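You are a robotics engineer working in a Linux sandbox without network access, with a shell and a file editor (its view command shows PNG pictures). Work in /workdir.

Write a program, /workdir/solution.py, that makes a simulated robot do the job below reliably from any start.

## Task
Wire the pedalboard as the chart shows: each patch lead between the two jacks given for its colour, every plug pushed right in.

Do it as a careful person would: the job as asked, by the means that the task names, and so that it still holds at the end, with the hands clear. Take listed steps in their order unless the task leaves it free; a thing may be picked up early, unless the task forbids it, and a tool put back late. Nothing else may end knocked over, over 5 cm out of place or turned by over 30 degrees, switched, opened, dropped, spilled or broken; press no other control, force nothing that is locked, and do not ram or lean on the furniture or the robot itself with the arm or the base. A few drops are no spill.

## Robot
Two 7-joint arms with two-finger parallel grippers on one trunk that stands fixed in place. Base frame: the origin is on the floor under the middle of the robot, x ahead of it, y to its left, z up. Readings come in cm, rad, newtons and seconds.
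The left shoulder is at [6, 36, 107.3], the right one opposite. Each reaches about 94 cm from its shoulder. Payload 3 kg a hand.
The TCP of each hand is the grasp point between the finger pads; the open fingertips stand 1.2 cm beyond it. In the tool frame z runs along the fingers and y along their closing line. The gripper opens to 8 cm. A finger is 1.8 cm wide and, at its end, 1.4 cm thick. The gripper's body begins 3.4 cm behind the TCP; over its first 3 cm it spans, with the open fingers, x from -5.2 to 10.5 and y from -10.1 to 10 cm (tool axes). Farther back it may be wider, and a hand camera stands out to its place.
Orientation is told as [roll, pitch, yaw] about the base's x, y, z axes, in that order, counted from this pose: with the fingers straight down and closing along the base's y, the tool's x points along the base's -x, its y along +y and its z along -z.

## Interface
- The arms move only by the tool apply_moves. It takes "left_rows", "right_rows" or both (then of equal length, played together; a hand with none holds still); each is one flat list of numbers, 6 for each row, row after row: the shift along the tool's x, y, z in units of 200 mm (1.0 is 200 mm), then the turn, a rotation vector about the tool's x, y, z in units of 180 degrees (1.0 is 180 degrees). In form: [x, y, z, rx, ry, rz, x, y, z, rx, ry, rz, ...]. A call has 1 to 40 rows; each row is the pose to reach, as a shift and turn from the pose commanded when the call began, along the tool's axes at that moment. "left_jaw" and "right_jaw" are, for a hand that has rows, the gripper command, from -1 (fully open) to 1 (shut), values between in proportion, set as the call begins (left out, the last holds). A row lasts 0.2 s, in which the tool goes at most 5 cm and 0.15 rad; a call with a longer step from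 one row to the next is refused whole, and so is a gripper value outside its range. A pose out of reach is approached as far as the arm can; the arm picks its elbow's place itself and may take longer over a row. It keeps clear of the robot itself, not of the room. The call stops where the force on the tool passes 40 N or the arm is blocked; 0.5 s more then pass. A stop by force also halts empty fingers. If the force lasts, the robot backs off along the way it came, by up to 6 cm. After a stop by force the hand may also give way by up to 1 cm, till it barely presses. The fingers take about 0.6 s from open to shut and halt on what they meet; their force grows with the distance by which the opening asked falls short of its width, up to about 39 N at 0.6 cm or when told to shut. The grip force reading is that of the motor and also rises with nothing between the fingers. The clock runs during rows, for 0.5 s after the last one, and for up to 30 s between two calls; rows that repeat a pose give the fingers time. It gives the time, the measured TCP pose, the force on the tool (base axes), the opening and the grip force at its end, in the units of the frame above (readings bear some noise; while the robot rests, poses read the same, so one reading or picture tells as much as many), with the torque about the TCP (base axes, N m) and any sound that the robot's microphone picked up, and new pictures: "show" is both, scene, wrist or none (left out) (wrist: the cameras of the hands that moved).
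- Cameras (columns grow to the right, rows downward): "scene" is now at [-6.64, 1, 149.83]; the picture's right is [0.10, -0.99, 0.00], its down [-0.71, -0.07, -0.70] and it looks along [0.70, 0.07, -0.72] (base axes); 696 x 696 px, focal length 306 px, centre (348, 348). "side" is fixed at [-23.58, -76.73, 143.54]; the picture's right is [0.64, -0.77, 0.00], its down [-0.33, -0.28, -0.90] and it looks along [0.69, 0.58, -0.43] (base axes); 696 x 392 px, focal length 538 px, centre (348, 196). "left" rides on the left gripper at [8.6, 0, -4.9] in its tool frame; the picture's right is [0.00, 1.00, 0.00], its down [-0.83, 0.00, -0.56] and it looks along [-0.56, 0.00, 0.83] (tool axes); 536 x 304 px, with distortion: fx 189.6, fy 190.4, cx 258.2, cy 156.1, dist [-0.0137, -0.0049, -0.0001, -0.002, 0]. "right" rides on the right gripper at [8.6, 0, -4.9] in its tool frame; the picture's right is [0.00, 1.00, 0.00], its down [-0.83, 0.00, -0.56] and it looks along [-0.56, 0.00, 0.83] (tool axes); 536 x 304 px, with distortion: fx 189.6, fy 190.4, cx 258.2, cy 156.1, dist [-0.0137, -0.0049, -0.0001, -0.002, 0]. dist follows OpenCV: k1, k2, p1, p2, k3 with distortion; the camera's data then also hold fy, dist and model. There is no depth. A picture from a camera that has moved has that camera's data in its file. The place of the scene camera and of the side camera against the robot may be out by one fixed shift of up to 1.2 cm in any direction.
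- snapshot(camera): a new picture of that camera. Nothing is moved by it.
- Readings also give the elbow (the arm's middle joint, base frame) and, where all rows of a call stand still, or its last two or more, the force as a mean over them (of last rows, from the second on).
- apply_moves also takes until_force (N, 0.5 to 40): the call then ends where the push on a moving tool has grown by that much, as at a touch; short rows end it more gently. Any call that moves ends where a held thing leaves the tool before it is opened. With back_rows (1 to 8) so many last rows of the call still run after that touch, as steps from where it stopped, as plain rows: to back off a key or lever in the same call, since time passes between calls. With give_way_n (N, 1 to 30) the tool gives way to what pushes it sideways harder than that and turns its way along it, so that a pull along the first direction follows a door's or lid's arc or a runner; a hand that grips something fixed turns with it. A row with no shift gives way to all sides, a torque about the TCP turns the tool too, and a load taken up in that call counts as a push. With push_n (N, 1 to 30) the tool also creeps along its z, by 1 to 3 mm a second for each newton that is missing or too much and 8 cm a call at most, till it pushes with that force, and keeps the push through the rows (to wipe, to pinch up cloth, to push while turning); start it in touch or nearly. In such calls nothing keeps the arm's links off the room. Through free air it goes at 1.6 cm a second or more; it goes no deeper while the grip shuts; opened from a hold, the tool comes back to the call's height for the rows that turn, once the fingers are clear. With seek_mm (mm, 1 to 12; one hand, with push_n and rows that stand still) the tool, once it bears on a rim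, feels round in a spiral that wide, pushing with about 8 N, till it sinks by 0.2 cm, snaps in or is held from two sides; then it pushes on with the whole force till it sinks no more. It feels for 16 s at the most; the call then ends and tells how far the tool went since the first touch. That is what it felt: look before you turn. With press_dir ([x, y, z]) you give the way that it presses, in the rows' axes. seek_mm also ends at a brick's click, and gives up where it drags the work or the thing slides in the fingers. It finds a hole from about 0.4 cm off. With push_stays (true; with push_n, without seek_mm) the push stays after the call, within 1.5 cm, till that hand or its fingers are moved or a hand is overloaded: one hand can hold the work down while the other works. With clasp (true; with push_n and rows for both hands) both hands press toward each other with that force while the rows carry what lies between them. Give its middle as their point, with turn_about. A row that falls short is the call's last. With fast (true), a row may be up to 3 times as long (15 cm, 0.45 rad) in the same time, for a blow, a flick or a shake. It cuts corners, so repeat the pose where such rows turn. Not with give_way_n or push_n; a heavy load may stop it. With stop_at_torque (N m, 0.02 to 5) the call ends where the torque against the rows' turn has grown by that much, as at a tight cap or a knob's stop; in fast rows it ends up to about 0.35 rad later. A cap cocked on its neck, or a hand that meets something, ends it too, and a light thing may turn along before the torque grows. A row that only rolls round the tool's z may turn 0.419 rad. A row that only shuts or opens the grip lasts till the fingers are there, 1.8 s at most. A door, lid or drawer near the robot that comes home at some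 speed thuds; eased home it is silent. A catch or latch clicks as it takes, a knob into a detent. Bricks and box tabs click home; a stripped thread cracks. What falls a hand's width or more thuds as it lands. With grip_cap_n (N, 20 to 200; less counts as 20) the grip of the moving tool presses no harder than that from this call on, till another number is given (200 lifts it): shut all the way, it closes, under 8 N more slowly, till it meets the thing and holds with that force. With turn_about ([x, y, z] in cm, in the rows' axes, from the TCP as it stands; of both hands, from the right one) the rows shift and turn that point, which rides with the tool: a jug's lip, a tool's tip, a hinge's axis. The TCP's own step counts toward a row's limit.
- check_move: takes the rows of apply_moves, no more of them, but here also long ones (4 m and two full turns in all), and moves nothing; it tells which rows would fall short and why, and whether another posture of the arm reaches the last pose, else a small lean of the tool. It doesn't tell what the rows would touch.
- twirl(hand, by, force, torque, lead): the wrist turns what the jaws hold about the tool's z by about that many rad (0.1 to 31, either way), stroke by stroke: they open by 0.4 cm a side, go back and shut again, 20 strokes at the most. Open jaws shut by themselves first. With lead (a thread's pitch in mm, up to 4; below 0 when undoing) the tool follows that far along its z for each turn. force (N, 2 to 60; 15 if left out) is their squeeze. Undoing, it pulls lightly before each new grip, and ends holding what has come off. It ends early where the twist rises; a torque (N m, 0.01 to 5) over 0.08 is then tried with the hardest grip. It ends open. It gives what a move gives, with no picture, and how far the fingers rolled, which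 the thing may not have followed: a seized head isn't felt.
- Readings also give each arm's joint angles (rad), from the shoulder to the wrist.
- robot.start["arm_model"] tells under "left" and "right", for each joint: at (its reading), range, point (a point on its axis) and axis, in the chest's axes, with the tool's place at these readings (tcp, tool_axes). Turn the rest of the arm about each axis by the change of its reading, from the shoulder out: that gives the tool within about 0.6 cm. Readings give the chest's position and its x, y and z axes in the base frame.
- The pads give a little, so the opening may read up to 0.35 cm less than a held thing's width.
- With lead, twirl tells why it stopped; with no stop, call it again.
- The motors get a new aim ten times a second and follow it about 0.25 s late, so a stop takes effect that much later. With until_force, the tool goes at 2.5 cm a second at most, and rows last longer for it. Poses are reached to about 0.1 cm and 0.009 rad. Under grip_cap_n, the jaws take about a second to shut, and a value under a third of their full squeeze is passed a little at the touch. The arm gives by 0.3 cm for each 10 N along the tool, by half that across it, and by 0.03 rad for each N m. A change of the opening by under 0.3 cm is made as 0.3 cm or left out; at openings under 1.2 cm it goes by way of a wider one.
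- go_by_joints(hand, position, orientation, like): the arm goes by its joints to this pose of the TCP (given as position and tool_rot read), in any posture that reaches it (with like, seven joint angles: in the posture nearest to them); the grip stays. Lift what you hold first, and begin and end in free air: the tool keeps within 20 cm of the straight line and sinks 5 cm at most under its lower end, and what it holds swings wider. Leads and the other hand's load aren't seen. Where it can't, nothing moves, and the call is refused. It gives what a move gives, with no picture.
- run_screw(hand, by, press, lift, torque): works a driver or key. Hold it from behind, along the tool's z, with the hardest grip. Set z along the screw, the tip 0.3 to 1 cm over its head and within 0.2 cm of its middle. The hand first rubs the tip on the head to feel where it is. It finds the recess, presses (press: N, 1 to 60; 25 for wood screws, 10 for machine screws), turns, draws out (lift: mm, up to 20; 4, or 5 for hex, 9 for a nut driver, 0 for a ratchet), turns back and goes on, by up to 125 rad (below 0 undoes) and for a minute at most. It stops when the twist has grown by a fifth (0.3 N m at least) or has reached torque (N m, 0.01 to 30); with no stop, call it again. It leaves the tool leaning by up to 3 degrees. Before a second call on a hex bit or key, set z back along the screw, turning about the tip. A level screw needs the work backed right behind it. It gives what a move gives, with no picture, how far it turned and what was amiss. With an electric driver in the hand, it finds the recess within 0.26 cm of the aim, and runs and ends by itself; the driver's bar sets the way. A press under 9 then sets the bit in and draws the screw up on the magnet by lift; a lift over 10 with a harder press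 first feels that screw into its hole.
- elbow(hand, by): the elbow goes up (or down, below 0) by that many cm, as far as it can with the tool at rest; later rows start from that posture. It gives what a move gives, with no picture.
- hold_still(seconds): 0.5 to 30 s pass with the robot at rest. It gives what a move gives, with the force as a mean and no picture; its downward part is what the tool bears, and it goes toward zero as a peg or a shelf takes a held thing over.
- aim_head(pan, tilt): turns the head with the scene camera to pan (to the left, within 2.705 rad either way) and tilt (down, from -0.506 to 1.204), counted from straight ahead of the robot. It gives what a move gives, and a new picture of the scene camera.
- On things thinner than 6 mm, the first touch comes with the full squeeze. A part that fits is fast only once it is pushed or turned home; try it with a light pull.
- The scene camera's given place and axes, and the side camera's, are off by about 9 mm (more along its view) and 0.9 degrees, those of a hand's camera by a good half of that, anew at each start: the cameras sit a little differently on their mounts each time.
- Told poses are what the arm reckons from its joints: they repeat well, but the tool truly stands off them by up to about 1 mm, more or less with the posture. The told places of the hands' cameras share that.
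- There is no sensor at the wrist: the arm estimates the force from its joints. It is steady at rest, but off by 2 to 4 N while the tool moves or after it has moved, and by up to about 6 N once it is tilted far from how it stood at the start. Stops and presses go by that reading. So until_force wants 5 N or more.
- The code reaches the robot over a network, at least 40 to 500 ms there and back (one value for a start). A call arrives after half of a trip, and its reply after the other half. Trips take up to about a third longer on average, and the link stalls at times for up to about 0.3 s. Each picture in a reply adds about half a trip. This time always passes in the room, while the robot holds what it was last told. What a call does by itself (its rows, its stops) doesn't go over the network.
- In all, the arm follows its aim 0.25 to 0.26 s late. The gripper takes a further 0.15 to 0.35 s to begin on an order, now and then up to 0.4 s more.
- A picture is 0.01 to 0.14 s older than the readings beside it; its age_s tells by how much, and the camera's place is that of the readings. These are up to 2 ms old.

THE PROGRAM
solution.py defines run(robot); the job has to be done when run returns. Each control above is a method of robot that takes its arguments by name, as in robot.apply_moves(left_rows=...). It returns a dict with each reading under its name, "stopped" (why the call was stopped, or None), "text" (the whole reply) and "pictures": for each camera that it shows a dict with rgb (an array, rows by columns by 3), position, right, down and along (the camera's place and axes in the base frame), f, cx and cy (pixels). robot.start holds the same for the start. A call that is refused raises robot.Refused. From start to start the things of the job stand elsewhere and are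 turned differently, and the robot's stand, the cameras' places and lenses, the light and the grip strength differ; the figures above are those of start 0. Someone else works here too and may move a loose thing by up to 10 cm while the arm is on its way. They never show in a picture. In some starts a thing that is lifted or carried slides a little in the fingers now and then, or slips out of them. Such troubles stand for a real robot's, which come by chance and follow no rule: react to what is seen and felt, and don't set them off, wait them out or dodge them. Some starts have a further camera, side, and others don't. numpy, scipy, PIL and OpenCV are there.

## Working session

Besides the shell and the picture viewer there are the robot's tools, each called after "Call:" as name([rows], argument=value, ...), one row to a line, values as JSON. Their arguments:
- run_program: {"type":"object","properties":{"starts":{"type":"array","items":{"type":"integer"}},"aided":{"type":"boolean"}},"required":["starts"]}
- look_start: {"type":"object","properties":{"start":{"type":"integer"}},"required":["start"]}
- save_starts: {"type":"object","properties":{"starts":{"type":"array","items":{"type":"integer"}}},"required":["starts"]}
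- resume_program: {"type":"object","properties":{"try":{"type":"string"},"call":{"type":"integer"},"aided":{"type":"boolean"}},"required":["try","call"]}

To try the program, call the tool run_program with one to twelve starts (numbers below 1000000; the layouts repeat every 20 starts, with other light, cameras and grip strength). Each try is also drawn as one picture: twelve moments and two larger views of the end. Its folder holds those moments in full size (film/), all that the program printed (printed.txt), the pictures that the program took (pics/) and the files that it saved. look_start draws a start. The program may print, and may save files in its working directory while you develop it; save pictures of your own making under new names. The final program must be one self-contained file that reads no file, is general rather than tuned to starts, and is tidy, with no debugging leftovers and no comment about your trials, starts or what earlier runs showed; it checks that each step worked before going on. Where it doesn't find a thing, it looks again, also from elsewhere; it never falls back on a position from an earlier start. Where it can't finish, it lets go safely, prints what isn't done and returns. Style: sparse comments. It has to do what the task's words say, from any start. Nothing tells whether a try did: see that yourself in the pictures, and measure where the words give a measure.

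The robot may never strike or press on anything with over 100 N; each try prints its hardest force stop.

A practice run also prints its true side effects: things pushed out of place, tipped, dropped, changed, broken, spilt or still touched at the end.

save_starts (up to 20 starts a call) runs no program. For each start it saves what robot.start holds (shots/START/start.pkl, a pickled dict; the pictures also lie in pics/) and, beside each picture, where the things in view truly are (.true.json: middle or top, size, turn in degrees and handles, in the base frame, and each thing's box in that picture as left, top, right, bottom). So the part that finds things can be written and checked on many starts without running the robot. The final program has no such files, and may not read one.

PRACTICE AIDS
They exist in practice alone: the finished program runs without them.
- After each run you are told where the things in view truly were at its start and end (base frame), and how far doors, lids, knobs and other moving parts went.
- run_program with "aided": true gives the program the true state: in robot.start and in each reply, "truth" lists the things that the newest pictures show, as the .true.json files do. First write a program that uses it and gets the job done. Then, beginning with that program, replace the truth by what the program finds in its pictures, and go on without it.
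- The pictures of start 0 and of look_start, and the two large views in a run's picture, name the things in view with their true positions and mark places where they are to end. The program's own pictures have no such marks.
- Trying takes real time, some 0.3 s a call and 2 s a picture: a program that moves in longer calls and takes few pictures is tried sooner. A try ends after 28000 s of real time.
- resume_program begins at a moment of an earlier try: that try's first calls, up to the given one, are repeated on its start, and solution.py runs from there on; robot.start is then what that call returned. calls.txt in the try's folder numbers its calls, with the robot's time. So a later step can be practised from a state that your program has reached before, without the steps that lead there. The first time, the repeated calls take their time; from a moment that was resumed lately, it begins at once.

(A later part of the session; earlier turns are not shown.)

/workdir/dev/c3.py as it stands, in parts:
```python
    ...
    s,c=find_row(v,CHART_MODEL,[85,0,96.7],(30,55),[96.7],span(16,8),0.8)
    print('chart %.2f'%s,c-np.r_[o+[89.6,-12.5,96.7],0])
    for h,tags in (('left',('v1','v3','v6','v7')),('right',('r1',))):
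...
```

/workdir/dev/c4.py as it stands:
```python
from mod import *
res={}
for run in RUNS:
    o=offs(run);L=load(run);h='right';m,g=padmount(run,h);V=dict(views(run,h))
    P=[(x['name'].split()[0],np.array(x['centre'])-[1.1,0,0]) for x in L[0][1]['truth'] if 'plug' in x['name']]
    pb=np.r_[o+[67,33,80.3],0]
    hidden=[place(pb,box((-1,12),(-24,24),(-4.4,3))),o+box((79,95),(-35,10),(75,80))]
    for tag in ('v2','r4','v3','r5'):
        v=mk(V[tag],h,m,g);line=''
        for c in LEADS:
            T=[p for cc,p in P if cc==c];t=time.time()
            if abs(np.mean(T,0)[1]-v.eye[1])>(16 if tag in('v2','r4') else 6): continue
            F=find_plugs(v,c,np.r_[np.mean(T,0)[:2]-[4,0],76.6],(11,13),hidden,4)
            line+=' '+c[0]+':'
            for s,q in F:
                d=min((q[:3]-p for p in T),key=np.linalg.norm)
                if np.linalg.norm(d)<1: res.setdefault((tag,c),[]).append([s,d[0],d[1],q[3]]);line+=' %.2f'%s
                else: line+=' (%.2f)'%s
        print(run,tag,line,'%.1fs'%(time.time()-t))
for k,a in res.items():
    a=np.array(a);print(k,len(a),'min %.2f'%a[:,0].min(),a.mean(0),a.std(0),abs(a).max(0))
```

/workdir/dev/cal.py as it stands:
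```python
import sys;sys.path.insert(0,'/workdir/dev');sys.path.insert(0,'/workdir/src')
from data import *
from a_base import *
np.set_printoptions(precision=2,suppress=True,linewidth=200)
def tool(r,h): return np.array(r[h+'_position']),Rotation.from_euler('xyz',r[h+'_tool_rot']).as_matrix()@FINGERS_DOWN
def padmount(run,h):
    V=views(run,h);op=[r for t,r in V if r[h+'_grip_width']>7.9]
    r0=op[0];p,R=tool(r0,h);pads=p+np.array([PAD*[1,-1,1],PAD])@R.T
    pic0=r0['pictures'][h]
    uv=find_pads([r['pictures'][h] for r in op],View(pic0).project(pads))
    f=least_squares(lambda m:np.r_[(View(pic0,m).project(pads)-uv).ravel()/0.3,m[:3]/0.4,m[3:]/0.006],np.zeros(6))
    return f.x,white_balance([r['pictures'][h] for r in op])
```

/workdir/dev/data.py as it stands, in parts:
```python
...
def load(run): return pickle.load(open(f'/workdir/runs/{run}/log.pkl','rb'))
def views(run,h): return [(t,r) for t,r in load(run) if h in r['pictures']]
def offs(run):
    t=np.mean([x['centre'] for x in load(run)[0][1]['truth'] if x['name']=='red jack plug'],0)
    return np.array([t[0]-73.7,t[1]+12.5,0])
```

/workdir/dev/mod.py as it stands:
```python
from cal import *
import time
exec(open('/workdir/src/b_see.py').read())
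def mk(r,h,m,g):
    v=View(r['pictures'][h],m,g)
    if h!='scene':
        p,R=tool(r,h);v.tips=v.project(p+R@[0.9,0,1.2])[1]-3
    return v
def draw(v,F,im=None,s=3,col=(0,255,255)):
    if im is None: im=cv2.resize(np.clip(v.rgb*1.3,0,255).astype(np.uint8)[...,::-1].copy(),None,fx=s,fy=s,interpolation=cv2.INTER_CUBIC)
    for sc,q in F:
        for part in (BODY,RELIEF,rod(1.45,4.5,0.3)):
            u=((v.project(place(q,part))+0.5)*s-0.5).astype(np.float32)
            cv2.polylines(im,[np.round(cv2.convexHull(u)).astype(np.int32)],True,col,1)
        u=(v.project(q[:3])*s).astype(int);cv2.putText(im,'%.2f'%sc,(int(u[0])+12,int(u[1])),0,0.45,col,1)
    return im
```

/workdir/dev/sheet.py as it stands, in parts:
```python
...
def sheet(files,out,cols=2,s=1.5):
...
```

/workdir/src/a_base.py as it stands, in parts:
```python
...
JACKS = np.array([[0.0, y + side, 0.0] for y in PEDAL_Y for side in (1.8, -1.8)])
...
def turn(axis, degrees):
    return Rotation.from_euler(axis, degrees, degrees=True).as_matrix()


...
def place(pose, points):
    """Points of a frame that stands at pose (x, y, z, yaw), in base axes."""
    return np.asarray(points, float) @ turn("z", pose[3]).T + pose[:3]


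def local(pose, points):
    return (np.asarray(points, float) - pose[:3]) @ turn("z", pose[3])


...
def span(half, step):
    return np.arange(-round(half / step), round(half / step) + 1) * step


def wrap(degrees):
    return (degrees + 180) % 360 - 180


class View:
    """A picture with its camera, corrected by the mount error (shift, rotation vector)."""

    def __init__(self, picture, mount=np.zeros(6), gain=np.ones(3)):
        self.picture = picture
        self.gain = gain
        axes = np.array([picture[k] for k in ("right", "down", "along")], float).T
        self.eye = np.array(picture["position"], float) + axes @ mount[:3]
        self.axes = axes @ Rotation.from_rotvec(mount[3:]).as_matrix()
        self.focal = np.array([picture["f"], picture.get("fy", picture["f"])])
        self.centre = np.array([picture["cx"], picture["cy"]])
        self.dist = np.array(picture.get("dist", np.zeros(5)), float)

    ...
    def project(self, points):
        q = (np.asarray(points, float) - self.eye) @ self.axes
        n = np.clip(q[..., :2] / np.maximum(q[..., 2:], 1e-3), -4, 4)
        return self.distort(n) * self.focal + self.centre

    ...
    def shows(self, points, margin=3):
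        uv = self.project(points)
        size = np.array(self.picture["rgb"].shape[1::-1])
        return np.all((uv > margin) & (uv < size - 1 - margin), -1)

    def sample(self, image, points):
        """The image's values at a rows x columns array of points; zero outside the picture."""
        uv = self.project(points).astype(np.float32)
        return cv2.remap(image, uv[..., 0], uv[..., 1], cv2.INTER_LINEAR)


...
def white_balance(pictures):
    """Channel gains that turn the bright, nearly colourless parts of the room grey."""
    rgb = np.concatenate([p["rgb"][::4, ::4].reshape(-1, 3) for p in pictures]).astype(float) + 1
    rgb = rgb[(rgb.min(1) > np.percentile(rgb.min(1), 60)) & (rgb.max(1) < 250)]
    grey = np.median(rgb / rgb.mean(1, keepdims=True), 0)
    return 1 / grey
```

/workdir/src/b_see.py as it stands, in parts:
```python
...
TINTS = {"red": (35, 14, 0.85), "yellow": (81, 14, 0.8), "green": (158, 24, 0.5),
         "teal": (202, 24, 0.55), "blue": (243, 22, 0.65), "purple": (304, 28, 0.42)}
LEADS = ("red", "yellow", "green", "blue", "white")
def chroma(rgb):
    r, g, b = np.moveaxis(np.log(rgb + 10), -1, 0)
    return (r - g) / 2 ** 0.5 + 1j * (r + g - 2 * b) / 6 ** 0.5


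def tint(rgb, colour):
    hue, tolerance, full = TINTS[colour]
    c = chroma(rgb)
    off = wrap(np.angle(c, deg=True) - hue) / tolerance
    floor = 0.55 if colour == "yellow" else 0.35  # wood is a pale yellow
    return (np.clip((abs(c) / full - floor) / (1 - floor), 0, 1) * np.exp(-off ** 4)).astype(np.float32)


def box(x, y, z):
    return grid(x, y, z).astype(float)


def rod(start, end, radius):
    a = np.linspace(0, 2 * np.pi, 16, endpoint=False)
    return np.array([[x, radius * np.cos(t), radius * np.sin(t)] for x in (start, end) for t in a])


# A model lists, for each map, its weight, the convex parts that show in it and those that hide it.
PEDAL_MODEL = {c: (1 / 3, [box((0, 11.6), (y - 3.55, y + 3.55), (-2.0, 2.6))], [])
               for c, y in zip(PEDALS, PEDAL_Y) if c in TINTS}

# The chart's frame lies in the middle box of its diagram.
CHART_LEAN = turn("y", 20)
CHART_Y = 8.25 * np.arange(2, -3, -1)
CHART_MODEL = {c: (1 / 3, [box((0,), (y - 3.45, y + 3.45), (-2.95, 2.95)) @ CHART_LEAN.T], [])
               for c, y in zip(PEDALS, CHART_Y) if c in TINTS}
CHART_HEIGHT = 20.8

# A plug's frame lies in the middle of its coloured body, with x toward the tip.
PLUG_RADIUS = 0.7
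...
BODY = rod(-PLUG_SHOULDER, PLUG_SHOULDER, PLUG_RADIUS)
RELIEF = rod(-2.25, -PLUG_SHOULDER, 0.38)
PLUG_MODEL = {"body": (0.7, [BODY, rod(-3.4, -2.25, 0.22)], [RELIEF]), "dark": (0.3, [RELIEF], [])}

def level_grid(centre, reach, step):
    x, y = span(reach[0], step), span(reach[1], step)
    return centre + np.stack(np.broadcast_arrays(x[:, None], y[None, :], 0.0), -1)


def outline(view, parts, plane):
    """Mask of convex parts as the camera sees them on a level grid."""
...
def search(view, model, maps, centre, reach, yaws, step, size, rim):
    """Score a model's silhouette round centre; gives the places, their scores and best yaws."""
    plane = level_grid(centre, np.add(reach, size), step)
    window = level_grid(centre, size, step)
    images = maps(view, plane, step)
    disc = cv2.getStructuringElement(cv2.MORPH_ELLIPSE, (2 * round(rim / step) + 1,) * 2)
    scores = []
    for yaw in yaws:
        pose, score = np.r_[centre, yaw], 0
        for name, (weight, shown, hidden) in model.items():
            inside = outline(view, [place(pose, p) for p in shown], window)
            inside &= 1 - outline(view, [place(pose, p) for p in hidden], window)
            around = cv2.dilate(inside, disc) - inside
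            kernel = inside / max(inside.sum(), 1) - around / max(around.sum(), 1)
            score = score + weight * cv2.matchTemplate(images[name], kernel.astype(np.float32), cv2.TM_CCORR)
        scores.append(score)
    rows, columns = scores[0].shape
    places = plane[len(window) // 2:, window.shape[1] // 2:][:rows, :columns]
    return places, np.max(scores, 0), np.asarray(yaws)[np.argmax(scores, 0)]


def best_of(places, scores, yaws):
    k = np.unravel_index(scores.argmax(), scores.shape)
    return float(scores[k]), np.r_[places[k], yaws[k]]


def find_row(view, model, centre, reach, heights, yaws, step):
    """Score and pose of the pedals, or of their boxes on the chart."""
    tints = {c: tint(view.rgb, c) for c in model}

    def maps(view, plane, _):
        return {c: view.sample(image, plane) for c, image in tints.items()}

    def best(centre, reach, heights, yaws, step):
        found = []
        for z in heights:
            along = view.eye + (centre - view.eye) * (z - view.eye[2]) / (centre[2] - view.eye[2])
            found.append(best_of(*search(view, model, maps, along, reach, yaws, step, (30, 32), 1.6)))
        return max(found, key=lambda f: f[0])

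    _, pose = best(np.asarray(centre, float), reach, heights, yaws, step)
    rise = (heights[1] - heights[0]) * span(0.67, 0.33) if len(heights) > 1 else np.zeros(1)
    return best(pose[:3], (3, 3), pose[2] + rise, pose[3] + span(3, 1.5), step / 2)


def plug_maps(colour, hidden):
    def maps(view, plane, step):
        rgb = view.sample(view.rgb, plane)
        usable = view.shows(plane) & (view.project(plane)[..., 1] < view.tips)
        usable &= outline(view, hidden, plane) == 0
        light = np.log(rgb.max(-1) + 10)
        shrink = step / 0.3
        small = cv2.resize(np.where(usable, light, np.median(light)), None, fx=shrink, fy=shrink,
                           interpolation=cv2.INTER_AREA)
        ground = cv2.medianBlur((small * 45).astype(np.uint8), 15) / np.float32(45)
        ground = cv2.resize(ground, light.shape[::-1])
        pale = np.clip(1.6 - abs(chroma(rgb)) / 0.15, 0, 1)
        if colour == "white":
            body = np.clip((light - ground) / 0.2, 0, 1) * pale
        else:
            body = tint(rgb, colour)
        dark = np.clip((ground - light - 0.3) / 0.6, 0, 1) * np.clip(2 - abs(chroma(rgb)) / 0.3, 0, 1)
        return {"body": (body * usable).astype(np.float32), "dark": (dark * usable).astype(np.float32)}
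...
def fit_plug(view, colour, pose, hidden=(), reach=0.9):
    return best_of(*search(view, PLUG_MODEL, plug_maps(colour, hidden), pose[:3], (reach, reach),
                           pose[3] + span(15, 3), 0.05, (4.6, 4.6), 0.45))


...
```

View /workdir/v/a.png

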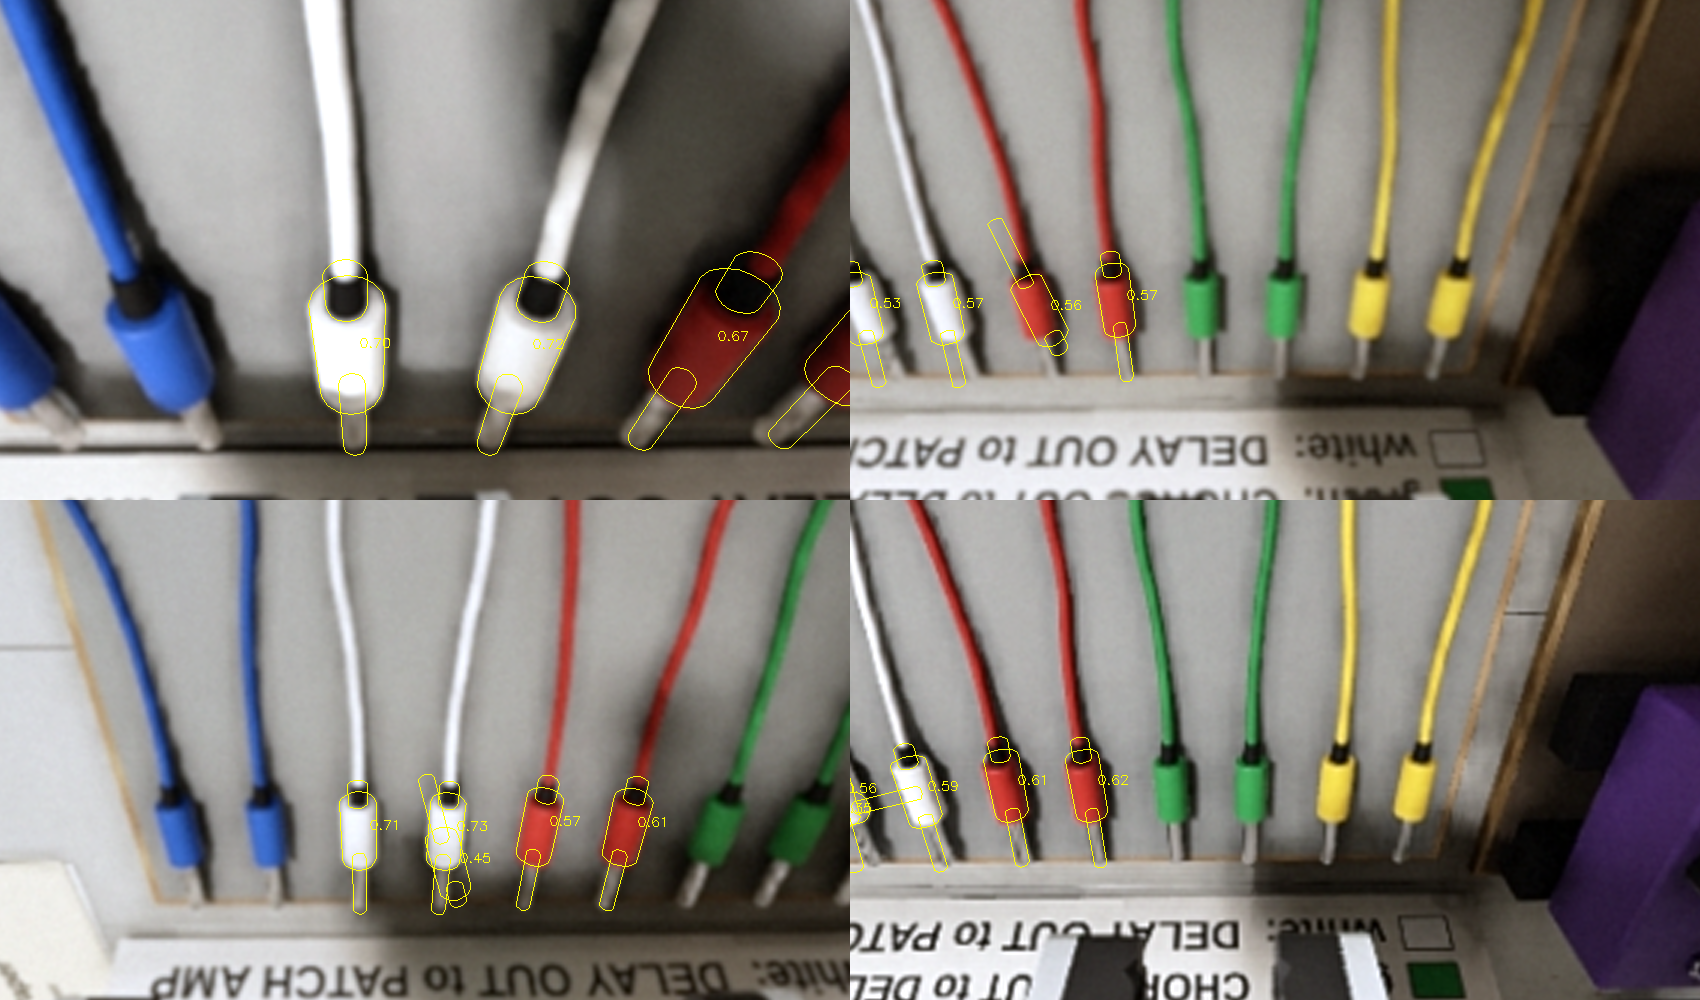

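```bash
cd /workdir; python3 - <<'E'
s=open('src/b_see.py').read()
s=s.replace('''# A model lists, for each map, its weight, the convex parts that show in it and those that hide it.
PEDAL_MODEL = {c: (1 / 3, [box((0, 11.6), (y - 3.55, y + 3.55), (-2.0, 2.6))], [])
               for c, y in zip(PEDALS, PEDAL_Y) if c in TINTS}''','''# A model lists convex parts: the map that each shows in, its weight, its corners and what hides it.
PEDAL_MODEL = [(c, 1 / 3, box((0, 11.6), (y - 3.55, y + 3.55), (-2.0, 2.6)), [])
               for c, y in zip(PEDALS, PEDAL_Y) if c in TINTS]''')
s=s.replace('''CHART_MODEL = {c: (1 / 3, [box((0,), (y - 3.45, y + 3.45), (-2.95, 2.95)) @ CHART_LEAN.T], [])
               for c, y in zip(PEDALS, CHART_Y) if c in TINTS}''','''CHART_MODEL = [(c, 1 / 3, box((0,), (y - 3.45, y + 3.45), (-2.95, 2.95)) @ CHART_LEAN.T, [])
               for c, y in zip(PEDALS, CHART_Y) if c in TINTS]''')
s=s.replace('''PLUG_MODEL = {"body": (0.7, [BODY, rod(-3.4, -2.25, 0.22)], [RELIEF]), "dark": (0.3, [RELIEF], [])}''','''CABLE = rod(-3.8, -2.25, 0.22)
PLUG_MODEL = [("body", 0.6, BODY, [RELIEF]), ("dark", 0.25, RELIEF, [CABLE]), ("body", 0.15, CABLE, [])]''')
s=s.replace('''        for name, (weight, shown, hidden) in model.items():
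            inside = outline(view, [place(pose, p) for p in shown], window)''','''        for name, weight, part, hidden in model:
            inside = outline(view, [place(pose, part)], window)''')
s=s.replace('''def find_row(view, model, centre, reach, heights, yaws, step):''','''def find_row(view, model, centre, reach, heights, yaws, step, hidden=()):''')
s=s.replace('''    tints = {c: tint(view.rgb, c) for c in model}

    def maps(view, plane, _):
        return {c: view.sample(image, plane) for c, image in tints.items()}
''','''    tints = {part[0]: tint(view.rgb, part[0]) for part in model}

    def maps(view, plane, _):
        usable = 1 - outline(view, hidden, plane)
        return {c: view.sample(image, plane) * usable for c, image in tints.items()}
''')
s=s.replace(" * np.clip(2 - abs(chroma(rgb)) / 0.3, 0, 1)","")
s=s.replace('''    found = []
    for _ in range(count):
        score, pose = best_of(places, scores, yaws)
        if score < 0.15:
            break
        scores[np.linalg.norm(places - pose[:3], axis=-1) < 1.3] = 0
        score, pose = fit_plug(view, colour, pose, hidden, 0.5)
        if all(np.linalg.norm(pose[:3] - other[:3]) > 1.3 for _, other in found):
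            found.append((score, pose))
    return sorted(found, key=lambda f: -f[0])''','''    fits = []
    for _ in range(count):
        score, pose = best_of(places, scores, yaws)
        if score < 0.15:
            break
        scores[np.linalg.norm(places - pose[:3], axis=-1) < 1.3] = 0
        fits += [fit_plug(view, colour, pose + (0, 0, 0, flip), hidden) for flip in (0, 180)]
    found = []
    for score, pose in sorted(fits, key=lambda f: -f[0]):
        if not any((abs(local(other, pose[:3])[:2]) < (4.5, 1.2)).all() for _, other in found):
            found.append((score, np.r_[pose[:3], wrap(pose[3])]))
    return found''')
s+='''

def face_patch(view, image, pose, point, half, step=0.04):
    y, z = span(half[0], step), span(half[1], step)
    points = place(pose, point + np.stack(np.broadcast_arrays(0.0, y[None, :], z[:, None]), -1))
    return points, view.sample(image, points)


def match_face(view, image, pose, point, template, reach, mask=None, step=0.04):
    """Correlation and pixel of a template's best fit on the pedals' fronts near point."""
    half = (np.array(template.shape[::-1]) - 1) // 2
    points, patch = face_patch(view, image, pose, point, half * step + reach)
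    fit = np.nan_to_num(cv2.matchTemplate(patch, template, cv2.TM_CCOEFF_NORMED, mask=mask), posinf=0, neginf=0)
    row, column = np.unravel_index(fit.argmax(), fit.shape)
    if not (0 < row < fit.shape[0] - 1 and 0 < column < fit.shape[1] - 1):
        return 0.0, None
    return float(fit[row, column]), view.project(points[row + half[1], column + half[0]])


RADII = np.hypot(*np.meshgrid(span(0.48, 0.04), span(0.48, 0.04)))
HOLE = np.clip((RADII - 0.30) / 0.08, 0, 1).astype(np.float32)
HOLE_MASK = (RADII < 0.48).astype(np.float32)
LABEL = np.array([0.0, 0.0, 1.65])
LABEL_SIZE = (1.6, 0.72)


def sight_jacks(view, pose, jacks, reach, labels=None):
    """Pairs of a pedalboard point and its pixel: the holes of the jacks and the print above them."""
    grey, pairs = view.rgb.sum(2), []
    for k, jack in enumerate(JACKS):
        wanted = [(jack, HOLE, HOLE_MASK, 0.8)] if k in jacks else []
        if labels and k in labels:
            wanted.append((jack + LABEL, labels[k], None, 0.8))
        for point, template, mask, least in wanted:
            at = place(pose, point)
            facing = -local(pose, view.eye)[0] / np.linalg.norm(at - view.eye)
            if view.shows(at, 12) and facing > 0.5 and view.clear_of_fingers(at):
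                score, pixel = match_face(view, grey, pose, point, template, reach, mask)
                if score > least:
                    pairs.append((point, pixel))
    return pairs


def read_chart(view, pose):
    """The two jacks of each colour, from the lines that leave the ports of the diagram, or None."""
    rgb, ends = view.rgb, {c: [] for c in LEADS}
    across, down = span(0.9, 0.1), np.arange(3.3, 4.3, 0.1)
    for k in range(len(JACKS)):
        y = CHART_Y[k // 2] + (-1.6 if k % 2 else 1.6)
        points = np.stack(np.broadcast_arrays(0.0, y + across[None, :], -down[:, None]), -1)
        points = place(pose, points @ CHART_LEAN.T)
        if not (view.shows(points).all() and view.clear_of_fingers(points).all()):
            return None
        stub = view.sample(rgb, points).mean(0)
        c = chroma(stub)
        c = c[abs(c).argmax()]
        if abs(c) > 0.2:
            ends[min(LEADS[:4], key=lambda n: abs(wrap(np.angle(c, deg=True) - TINTS[n][0])))].append(k)
        elif stub.mean(1).min() < 0.9 * stub.mean(1).max():
            ends["white"].append(k)
    return ends if all(len(pair) == 2 for pair in ends.values()) else None
'''
s=s.replace('''        usable = view.shows(plane) & (view.project(plane)[..., 1] < view.tips)''','''        usable = view.shows(plane) & view.clear_of_fingers(plane)''')
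open('src/b_see.py','w').write(s)
s=open('src/a_base.py').read()
s=s.replace('''gain=np.ones(3)):
        self.picture = picture
        self.gain = gain''','''gain=np.ones(3), fingers=None):
        self.picture = picture
        self.gain = gain
        self.fingers = fingers''')
s=s.replace('''    def sample(self''','''    def clear_of_fingers(self, points):
        u, v = np.moveaxis(self.project(points), -1, 0)
        if self.fingers is None:
            return np.ones(u.shape, bool)
        (left, top), (right, _) = self.project(self.fingers)
        below = v - top + 4
        return (below < 0) | (u < left - 4 - 1.4 * below) | (u > right + 4 + 1.4 * below)

    def sample(self''')
open('src/a_base.py','w').write(s)
s=open('dev/mod.py').read()
s=s.replace("v.tips=v.project(p+R@[0.9,0,1.2])[1]-3","w=r[h+'_grip_width']/2+1.4;v.fingers=p+np.array([[0.9,-w,1.2],[0.9,w,1.2]])@R.T")
open('dev/mod.py','w').write(s)
E
cd dev; python3 c4.py | tail -30; cat > c5.py <<'E'
from mod import *
for run in RUNS:
    o=offs(run);L=load(run);pic=L[2][1]['pictures']['scene'];v=View(pic,gain=white_balance([pic]))
    s,p=find_row(v,PEDAL_MODEL,[65,0,80],(30,55),np.arange(68,94,3.),span(16,8),0.8)
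    hid=[place(p,box((-2,14),(-26,26),(-4,4)))]
    s,c=find_row(v,CHART_MODEL,[85,0,96.7],(25,55),[96.7],span(16,8),0.8,hid)
    print(run,'chart %.2f'%s,c-np.r_[o+[89.6,-12.5,96.7],0],read_chart(v,c),end=' ')
    h='right';m,g=padmount(run,h);V=dict(views(run,h));v=mk(V['v1'],h,m,g);v.fingers=None
    ims=[]
    for lean in (20,):
      best=[]
      for z in np.arange(95,99,0.25):
        s,q=find_row(v,CHART_MODEL[1:],np.r_[o[:2]+[89.6,-12.5],z],(8,8),[z],[0.],0.4,hid);best.append((round(s,2),q-np.r_[o+[89.6,-12.5,96.7],0]))
      print(max(best,key=lambda f:f[0]))
E
python3 c5.py
```

```text
021_start9 v3  b: 0.75 0.74 w: 0.80 0.75 (0.39) (0.32) 0.7s
021_start9 r5  r: 0.78 0.73 g: 0.75 0.74 (0.28) 0.0s
021_start12 v2  r: 0.77 0.73 g: 0.77 0.76 b: 0.75 0.74 w: 0.80 0.80 0.8s
021_start12 r4  r: 0.73 0.71 y: 0.63 0.63 g: 0.75 0.74 w: 0.61 0.55 (0.37) (0.34) 0.8s
021_start12 v3  b: 0.77 0.74 w: 0.78 0.75 (0.43) (0.37) 0.8s
021_start12 r5  r: 0.75 0.74 g: 0.73 0.70 (0.26) 0.0s
020_start14 v2  r: 0.71 0.69 g: 0.75 0.74 b: 0.74 0.72 w: 0.79 0.76 0.7s
020_start14 r4  r: 0.73 0.71 y: 0.59 0.56 g: 0.74 0.74 w: 0.64 0.60 (0.36) 0.8s
020_start14 v3  b: 0.75 0.73 w: 0.80 0.79 (0.38) (0.35) 0.8s
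020_start14 r5  r: 0.76 0.74 g: 0.72 0.71 0.0s
021_start16 v2  r: 0.76 0.73 g: 0.77 0.77 b: 0.75 0.74 w: 0.80 0.77 0.7s
021_start16 r4  r: 0.73 0.70 y: 0.62 0.59 g: 0.76 0.75 w: 0.61 0.57 (0.38) 0.8s
021_start16 v3  b: 0.76 0.75 w: 0.80 0.78 (0.39) 0.7s
021_start16 r5  r: 0.77 0.75 g: 0.77 0.76 0.0s
021_start18 v2  r: 0.77 0.74 g: 0.79 0.77 b: 0.77 0.74 w: 0.81 0.81 0.8s
021_start18 r4  r: 0.75 0.73 y: 0.71 0.66 g: 0.77 0.77 w: 0.61 0.55 (0.39) (0.34) 0.8s
021_start18 v3  b: 0.76 0.75 w: 0.78 0.77 (0.38) (0.38) 0.8s
021_start18 r5  r: 0.75 0.72 g: 0.76 0.72 0.0s
('v2', 'red') 16 min 0.65 [ 0.72  0.02 -0.03  0.94] [0.04 0.1  0.11 1.39] [0.78 0.25 0.2  3.  ]
('v2', 'green') 16 min 0.72 [ 0.76  0.   -0.07  1.69] [0.02 0.09 0.11 1.49] [0.79 0.2  0.25 3.  ]
('v2', 'blue') 16 min 0.70 [ 0.73  0.    0.   -1.12] [0.02 0.14 0.09 1.45] [0.77 0.3  0.15 3.  ]
('v2', 'white') 16 min 0.73 [ 0.78  0.08 -0.06  0.  ] [0.02 0.12 0.07 0.  ] [0.81 0.3  0.2  0.  ]
('r4', 'red') 16 min 0.69 [ 0.72 -0.01  0.05 -0.56] [0.02 0.15 0.07 1.17] [0.75 0.35 0.15 3.  ]
('r4', 'yellow') 16 min 0.51 [ 0.6  -0.   -0.    0.75] [0.06 0.13 0.07 1.3 ] [0.71 0.3  0.15 3.  ]
('r4', 'green') 16 min 0.71 [0.74 0.03 0.02 0.  ] [0.02 0.12 0.06 0.  ] [0.77 0.3  0.1  0.  ]
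('r4', 'white') 16 min 0.54 [ 0.59  0.12 -0.28 -4.31] [0.03 0.18 0.11 1.49] [0.66 0.5  0.55 6.  ]
('v3', 'blue') 16 min 0.72 [ 0.75  0.09  0.   -1.88] [0.01 0.09 0.08 1.45] [0.77 0.25 0.15 3.  ]
('v3', 'white') 16 min 0.74 [0.78 0.14 0.02 0.38] [0.02 0.08 0.08 0.99] [0.8 0.3 0.2 3. ]
('r5', 'red') 16 min 0.72 [ 0.75  0.1  -0.01 -0.56] [0.02 0.08 0.05 1.17] [0.78 0.2  0.1  3.  ]
('r5', 'green') 14 min 0.65 [ 0.72  0.09 -0.05  1.29] [0.03 0.07 0.05 1.48] [0.77 0.2  0.15 3.  ]
021_start2 chart 0.38 [-0.4 -2.5  0.   1.5] None (0.31, array([ 1.2,  0.4, -1.7, -3. ]))
021_start5 chart 0.41 [-3.   0.7  0.   3. ] None (0.3, array([-0.6,  0.2, -1.7,  1.5]))
020_start7 chart 0.38 [-4.4   0.95 -0.    1.5 ] None (0.31, array([ 0.2,  0.2, -1.7, -3. ]))
021_start9 chart 0.48 [ 1.4  -2.45 -0.    5.  ] {'red': [0, 4], 'yellow': [1, 2], 'green': [6, 9], 'blue': [3, 8], 'white': [5, 7]} (0.31, array([ 0.8,  0.2, -1.7, -3. ]))
021_start12 chart 0.54 [-3.    0.55 -0.    1.5 ] None (0.34, array([-1.8,  0.2, -1.7,  3. ]))
020_start14 chart 0.39 [-0.6   2.55  0.    3.  ] None (0.3, array([ 0.8,  0.2, -1.7, -3. ]))
021_start16 chart 0.51 [-1.   2.1  0.   0. ] {'red': [0, 4], 'yellow': [1, 2], 'green': [6, 9], 'blue': [3, 8], 'white': [5, 7]} (0.33, array([-2.2,  0.2, -1.7,  3. ]))
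021_start18 chart 0.43 [-2.6  3.5  0.   0. ] None (0.33, array([-1.2,  0.4, -1.7,  3. ]))
```

```bash
cd /workdir; python3 - <<'E'
s=open('src/b_see.py').read()
a=s.index("# The chart's frame lies");b=s.index("# A plug's frame")
s=s[:a]+'''# The chart's frame lies in the middle box of its diagram, with x up the sheet and z out of it.
CHART_LEAN = 20
CHART_Y = 8.25 * np.arange(2, -3, -1)
CHART_MODEL = [(c, 1 / 3, box((-2.95, 2.95), (y - 3.45, y + 3.45), (0,)), [])
               for c, y in zip(PEDALS, CHART_Y) if c in TINTS]
CHART_FOOT = box((-9, 6), (-21, 21), (-21.7, 7))

'''+s[b:]
a=s.index("def read_chart")
s=s[:a]+'''def find_chart(view, centre, reach, depths, yaw, hidden):
    """Score and pose of the chart, and the two jacks of each colour (None if they can't be read)."""
    frame = turn("z", yaw) @ turn("y", CHART_LEAN - 90)
    flat = View(view.picture, gain=view.gain, fingers=None if view.fingers is None else view.fingers @ frame)
    flat.eye, flat.axes = view.eye @ frame, frame.T @ view.axes
    centre = centre @ frame
    score, pose = find_row(flat, CHART_MODEL, centre, reach, centre[2] + depths, [0.0], 0.5,
                           [part @ frame for part in hidden])
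    return score, np.r_[frame @ pose[:3], yaw], read_chart(flat, pose)


def read_chart(view, pose):
    """Sort the ports of the diagram by the colour of the line that leaves each."""
    rgb, ends = view.rgb, {c: [] for c in LEADS}
    for k in range(len(JACKS)):
        port = (-3.85, CHART_Y[k // 2] + (-1.6 if k % 2 else 1.6), 0)
        points = place(pose, level_grid(np.array(port), (0.4, 0.9), 0.1))
        if not (view.shows(points).all() and view.clear_of_fingers(points).all()):
            return None
        stub = view.sample(rgb, points).mean(0)
        c = chroma(stub) - chroma(stub[stub.sum(1).argmax()])
        c = c[abs(c).argmax()]
        if abs(c) > 0.14:
            ends[min(LEADS[:4], key=lambda n: abs(wrap(np.angle(c, deg=True) - TINTS[n][0])))].append(k)
        elif stub.sum(1).min() < 0.92 * stub.sum(1).max():
            ends["white"].append(k)
    return ends if all(len(pair) == 2 for pair in ends.values()) else None
'''
open('src/b_see.py','w').write(s)
E
cd dev; cat > c5.py <<'E'
from mod import *
OK={'red': [0, 4], 'yellow': [1, 2], 'green': [6, 9], 'blue': [3, 8], 'white': [5, 7]}
def one(name,pic,o):
    t=time.time();v=View(pic,gain=white_balance([pic]))
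    s0,p=find_row(v,PEDAL_MODEL,[65,0,80],(30,55),np.arange(68,94,3.),span(16,8),0.8)
    hid=[place(p,box((-2,14),(-26,26),(-4,4)))]
    s,c,e=find_chart(v,p[:3]*[1,0,1]+[20,0,15],(25,60),span(24,4),0,hid)
    print(name,'%.2f'%s0,p-np.r_[o+[67,33,80.3],0],'chart %.2f'%s,c-np.r_[o+[89.6,-12.5,96.7],0],e==OK or e,'%.1f'%(time.time()-t),end=' ')
    return c,hid
for run in RUNS:
    o=offs(run);L=load(run);c,hid=one(run,L[2][1]['pictures']['scene'],o)
    h='right';m,g=padmount(run,h);V=dict(views(run,h));v=mk(V['v1'],h,m,g);v.fingers=None
    CM=CHART_MODEL;CHART_MODEL=CM[1:];import mod;mod.CHART_MODEL=CHART_MODEL
    s,c,e=find_chart(v,c[:3],(8,8),span(6,1.5),0,hid);print('%.2f'%s,c-np.r_[o+[89.6,-12.5,96.7],0]);mod.CHART_MODEL=CHART_MODEL=CM
import json
for n in range(20):
    s=pickle.load(open(f'/workdir/shots/{n}/start.pkl','rb'))
    T=json.load(open(f'/workdir/shots/{n}/pics/000_scene.true.json'));T=[v for v in T.values() if isinstance(v,list)][0]
    t=np.mean([x['centre'] for x in T if x['name']=='red jack plug'],0)
    one(n,s['pictures']['scene'],np.array([t[0]-73.7,t[1]+12.5,0]));print()
E
python3 c5.py
```

```text
021_start2 0.67 [ 1.  -2.  -0.3 -1.5] chart 0.41 [ 5.15 -4.26 -2.69  0.  ] None 1.2 0.27 [ 1.88  0.33 -0.    0.  ]
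021_start5 0.68 [-2.8  0.4 -0.3  0. ] chart 0.45 [ 2.5  -1.25 -3.4   0.  ] None 1.1 0.28 [ 2.03 -0.03 -0.29  0.  ]
020_start7 0.69 [-0.47  0.99 -1.29 -1.5 ] chart 0.44 [ 2.21 -1.24 -3.75  0.  ] None 1.2 0.33 [ 1.34 -0.14 -0.31  0.  ]
021_start9 0.68 [ 1.6  -1.55 -0.3   0.  ] chart 0.51 [ 2.41 -2.59 -0.18  0.  ] True 1.2 0.30 [ 1.39  0.02 -0.04  0.  ]
021_start12 0.70 [-0.4  -0.15 -0.3  -1.5 ] chart 0.59 [ 3.43 -1.67 -3.58  0.  ] True 1.1 0.35 [ 1.39  0.31 -0.4   0.  ]
020_start14 0.69 [ 0.4   2.25 -0.3   0.  ] chart 0.44 [ 6.9   0.55 -3.94  0.  ] None 1.2 0.32 [ 1.83  0.04 -0.33  0.  ]
021_start16 0.67 [ 0.4  1.8 -0.3  0. ] chart 0.57 [ 4.51  0.73 -2.8   0.  ] True 1.2 0.33 [ 1.28  0.07 -0.    0.  ]
021_start18 0.71 [-2.   4.8 -0.3  0. ] chart 0.47 [ 3.15  2.   -3.79  0.  ] None 1.1 0.31 [1.39 0.45 0.13 0.  ]
0 0.65 [-1.51 -0.36 -2.31  0.  ] chart 0.50 [ 1.56 -1.79 -3.83  0.  ] True 1.2 
1 0.71 [-2.04  0.7   1.68 -1.5 ] chart 0.44 [ 2.89 -1.18 -2.44  0.  ] None 1.2 
2 0.68 [ 2.08 -2.03 -1.29  0.  ] chart 0.40 [ 5.1  -4.18 -2.8   0.  ] None 1.1 
3 0.67 [ 1.11  1.79 -3.3   1.5 ] chart 0.57 [ 4.27  1.01 -4.55  0.  ] True 1.2 
4 0.61 [ 2.6  0.4 -0.3 -1.5] chart 0.46 [ 5.3  -1.47 -2.69  0.  ] None 1.2 
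5 0.65 [-1.81  0.69 -1.29  1.5 ] chart 0.43 [ 3.66 -0.89 -3.89  0.  ] None 1.1 
6 0.50 [-1.69  2.75  1.71  0.  ] chart 0.46 [ 2.2   1.52 -1.38  0.  ] None 1.2 
7 0.68 [-0.43  0.58 -1.29 -1.5 ] chart 0.46 [ 2.29 -1.75 -3.64  0.  ] None 1.2 
8 0.60 [0.95 0.92 0.69 0.  ] chart 0.51 [ 3.72 -0.29 -1.62  0.  ] None 1.1 
9 0.64 [ 1.6  -1.55 -0.3   0.  ] chart 0.30 [10.91 -2.72 -4.07  0.  ] None 1.1 
10 0.67 [ 1.61 -1.82  1.71  1.5 ] chart 0.49 [ 3.67 -2.41  1.41  0.  ] True 1.0 
11 0.71 [-0.17 -0.28 -2.31  1.5 ] chart 0.54 [ 1.94 -3.02 -2.48  0.  ] True 1.1 
12 0.49 [ 0.21 -0.22 -1.29  0.  ] chart 0.60 [ 1.95 -1.15 -2.47  0.  ] None 1.0 
13 0.62 [ 0.25 -1.96 -1.32  1.5 ] chart 0.52 [ 2.2  -2.76 -1.91  0.  ] True 1.1 
14 0.65 [ 1.83  2.62 -1.29  0.  ] chart 0.33 [ 18.97  -0.54 -10.77   0.  ] None 1.1 
15 0.58 [ 1.08  1.54 -1.29  0.  ] chart 0.44 [ 4.21  0.3  -2.61  0.  ] None 1.0 
16 0.68 [ 0.8  1.8 -0.3  0. ] chart 0.54 [ 3.62  1.07 -2.36  0.  ] True 1.0 
17 0.22 [-3.97  3.48 -1.29  9.5 ] chart 0.41 [ 5.99  0.52 -3.26  0.  ] None 1.1 
18 0.70 [-2.   4.8 -0.3  0. ] chart 0.52 [ 3.21  2.   -3.63  0.  ] None 1.0 
19 0.63 [-0.35  1.3   0.69 -1.5 ] chart 0.47 [ 3.42 -0.53 -2.63  0.  ] True 1.0 
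```

```bash
cd /workdir/dev; python3 - <<'E'
from mod import *
ims=[]
fr=turn('y',20-90)
for run in ('021_start2','021_start12','020_start14'):
    o=offs(run);L=load(run);h='right';m,g=padmount(run,h);V=dict(views(run,h))
    pic=L[2][1]['pictures']['scene'];vs=View(pic,gain=white_balance([pic]))
    for v in (mk(V['v1'],h,m,g),vs):
        pts=o+[89.6,-12.5,96.7]+level_grid(np.array([-1.,0,0]),(9,24),0.06)[::-1,::-1]@fr.T
        rgb=v.sample(v.rgb,pts);im=np.clip(rgb,0,255).astype(np.uint8)[...,::-1].copy()
        for y in CHART_Y: cv2.rectangle(im,(int((24-y-3.45)/.06),int((8-2.95)/.06)),(int((24-y+3.45)/.06),int((8+2.95)/.06)),(0,0,255),1)
        ims.append(im)
        if v is not vs:
            for y in CHART_Y[3:]:
                c=chroma(rgb[int(8/.06),int((24-y)/.06)]);print(np.angle(c,deg=True),abs(c))
sheet(ims,'/workdir/v/a.png',2,1)
E
```

```text
-158.40047 0.38860705
-62.228207 0.2962825
-154.36133 0.48711613
-65.60458 0.40838695
-156.89632 0.48764077
-63.63929 0.39557323
```

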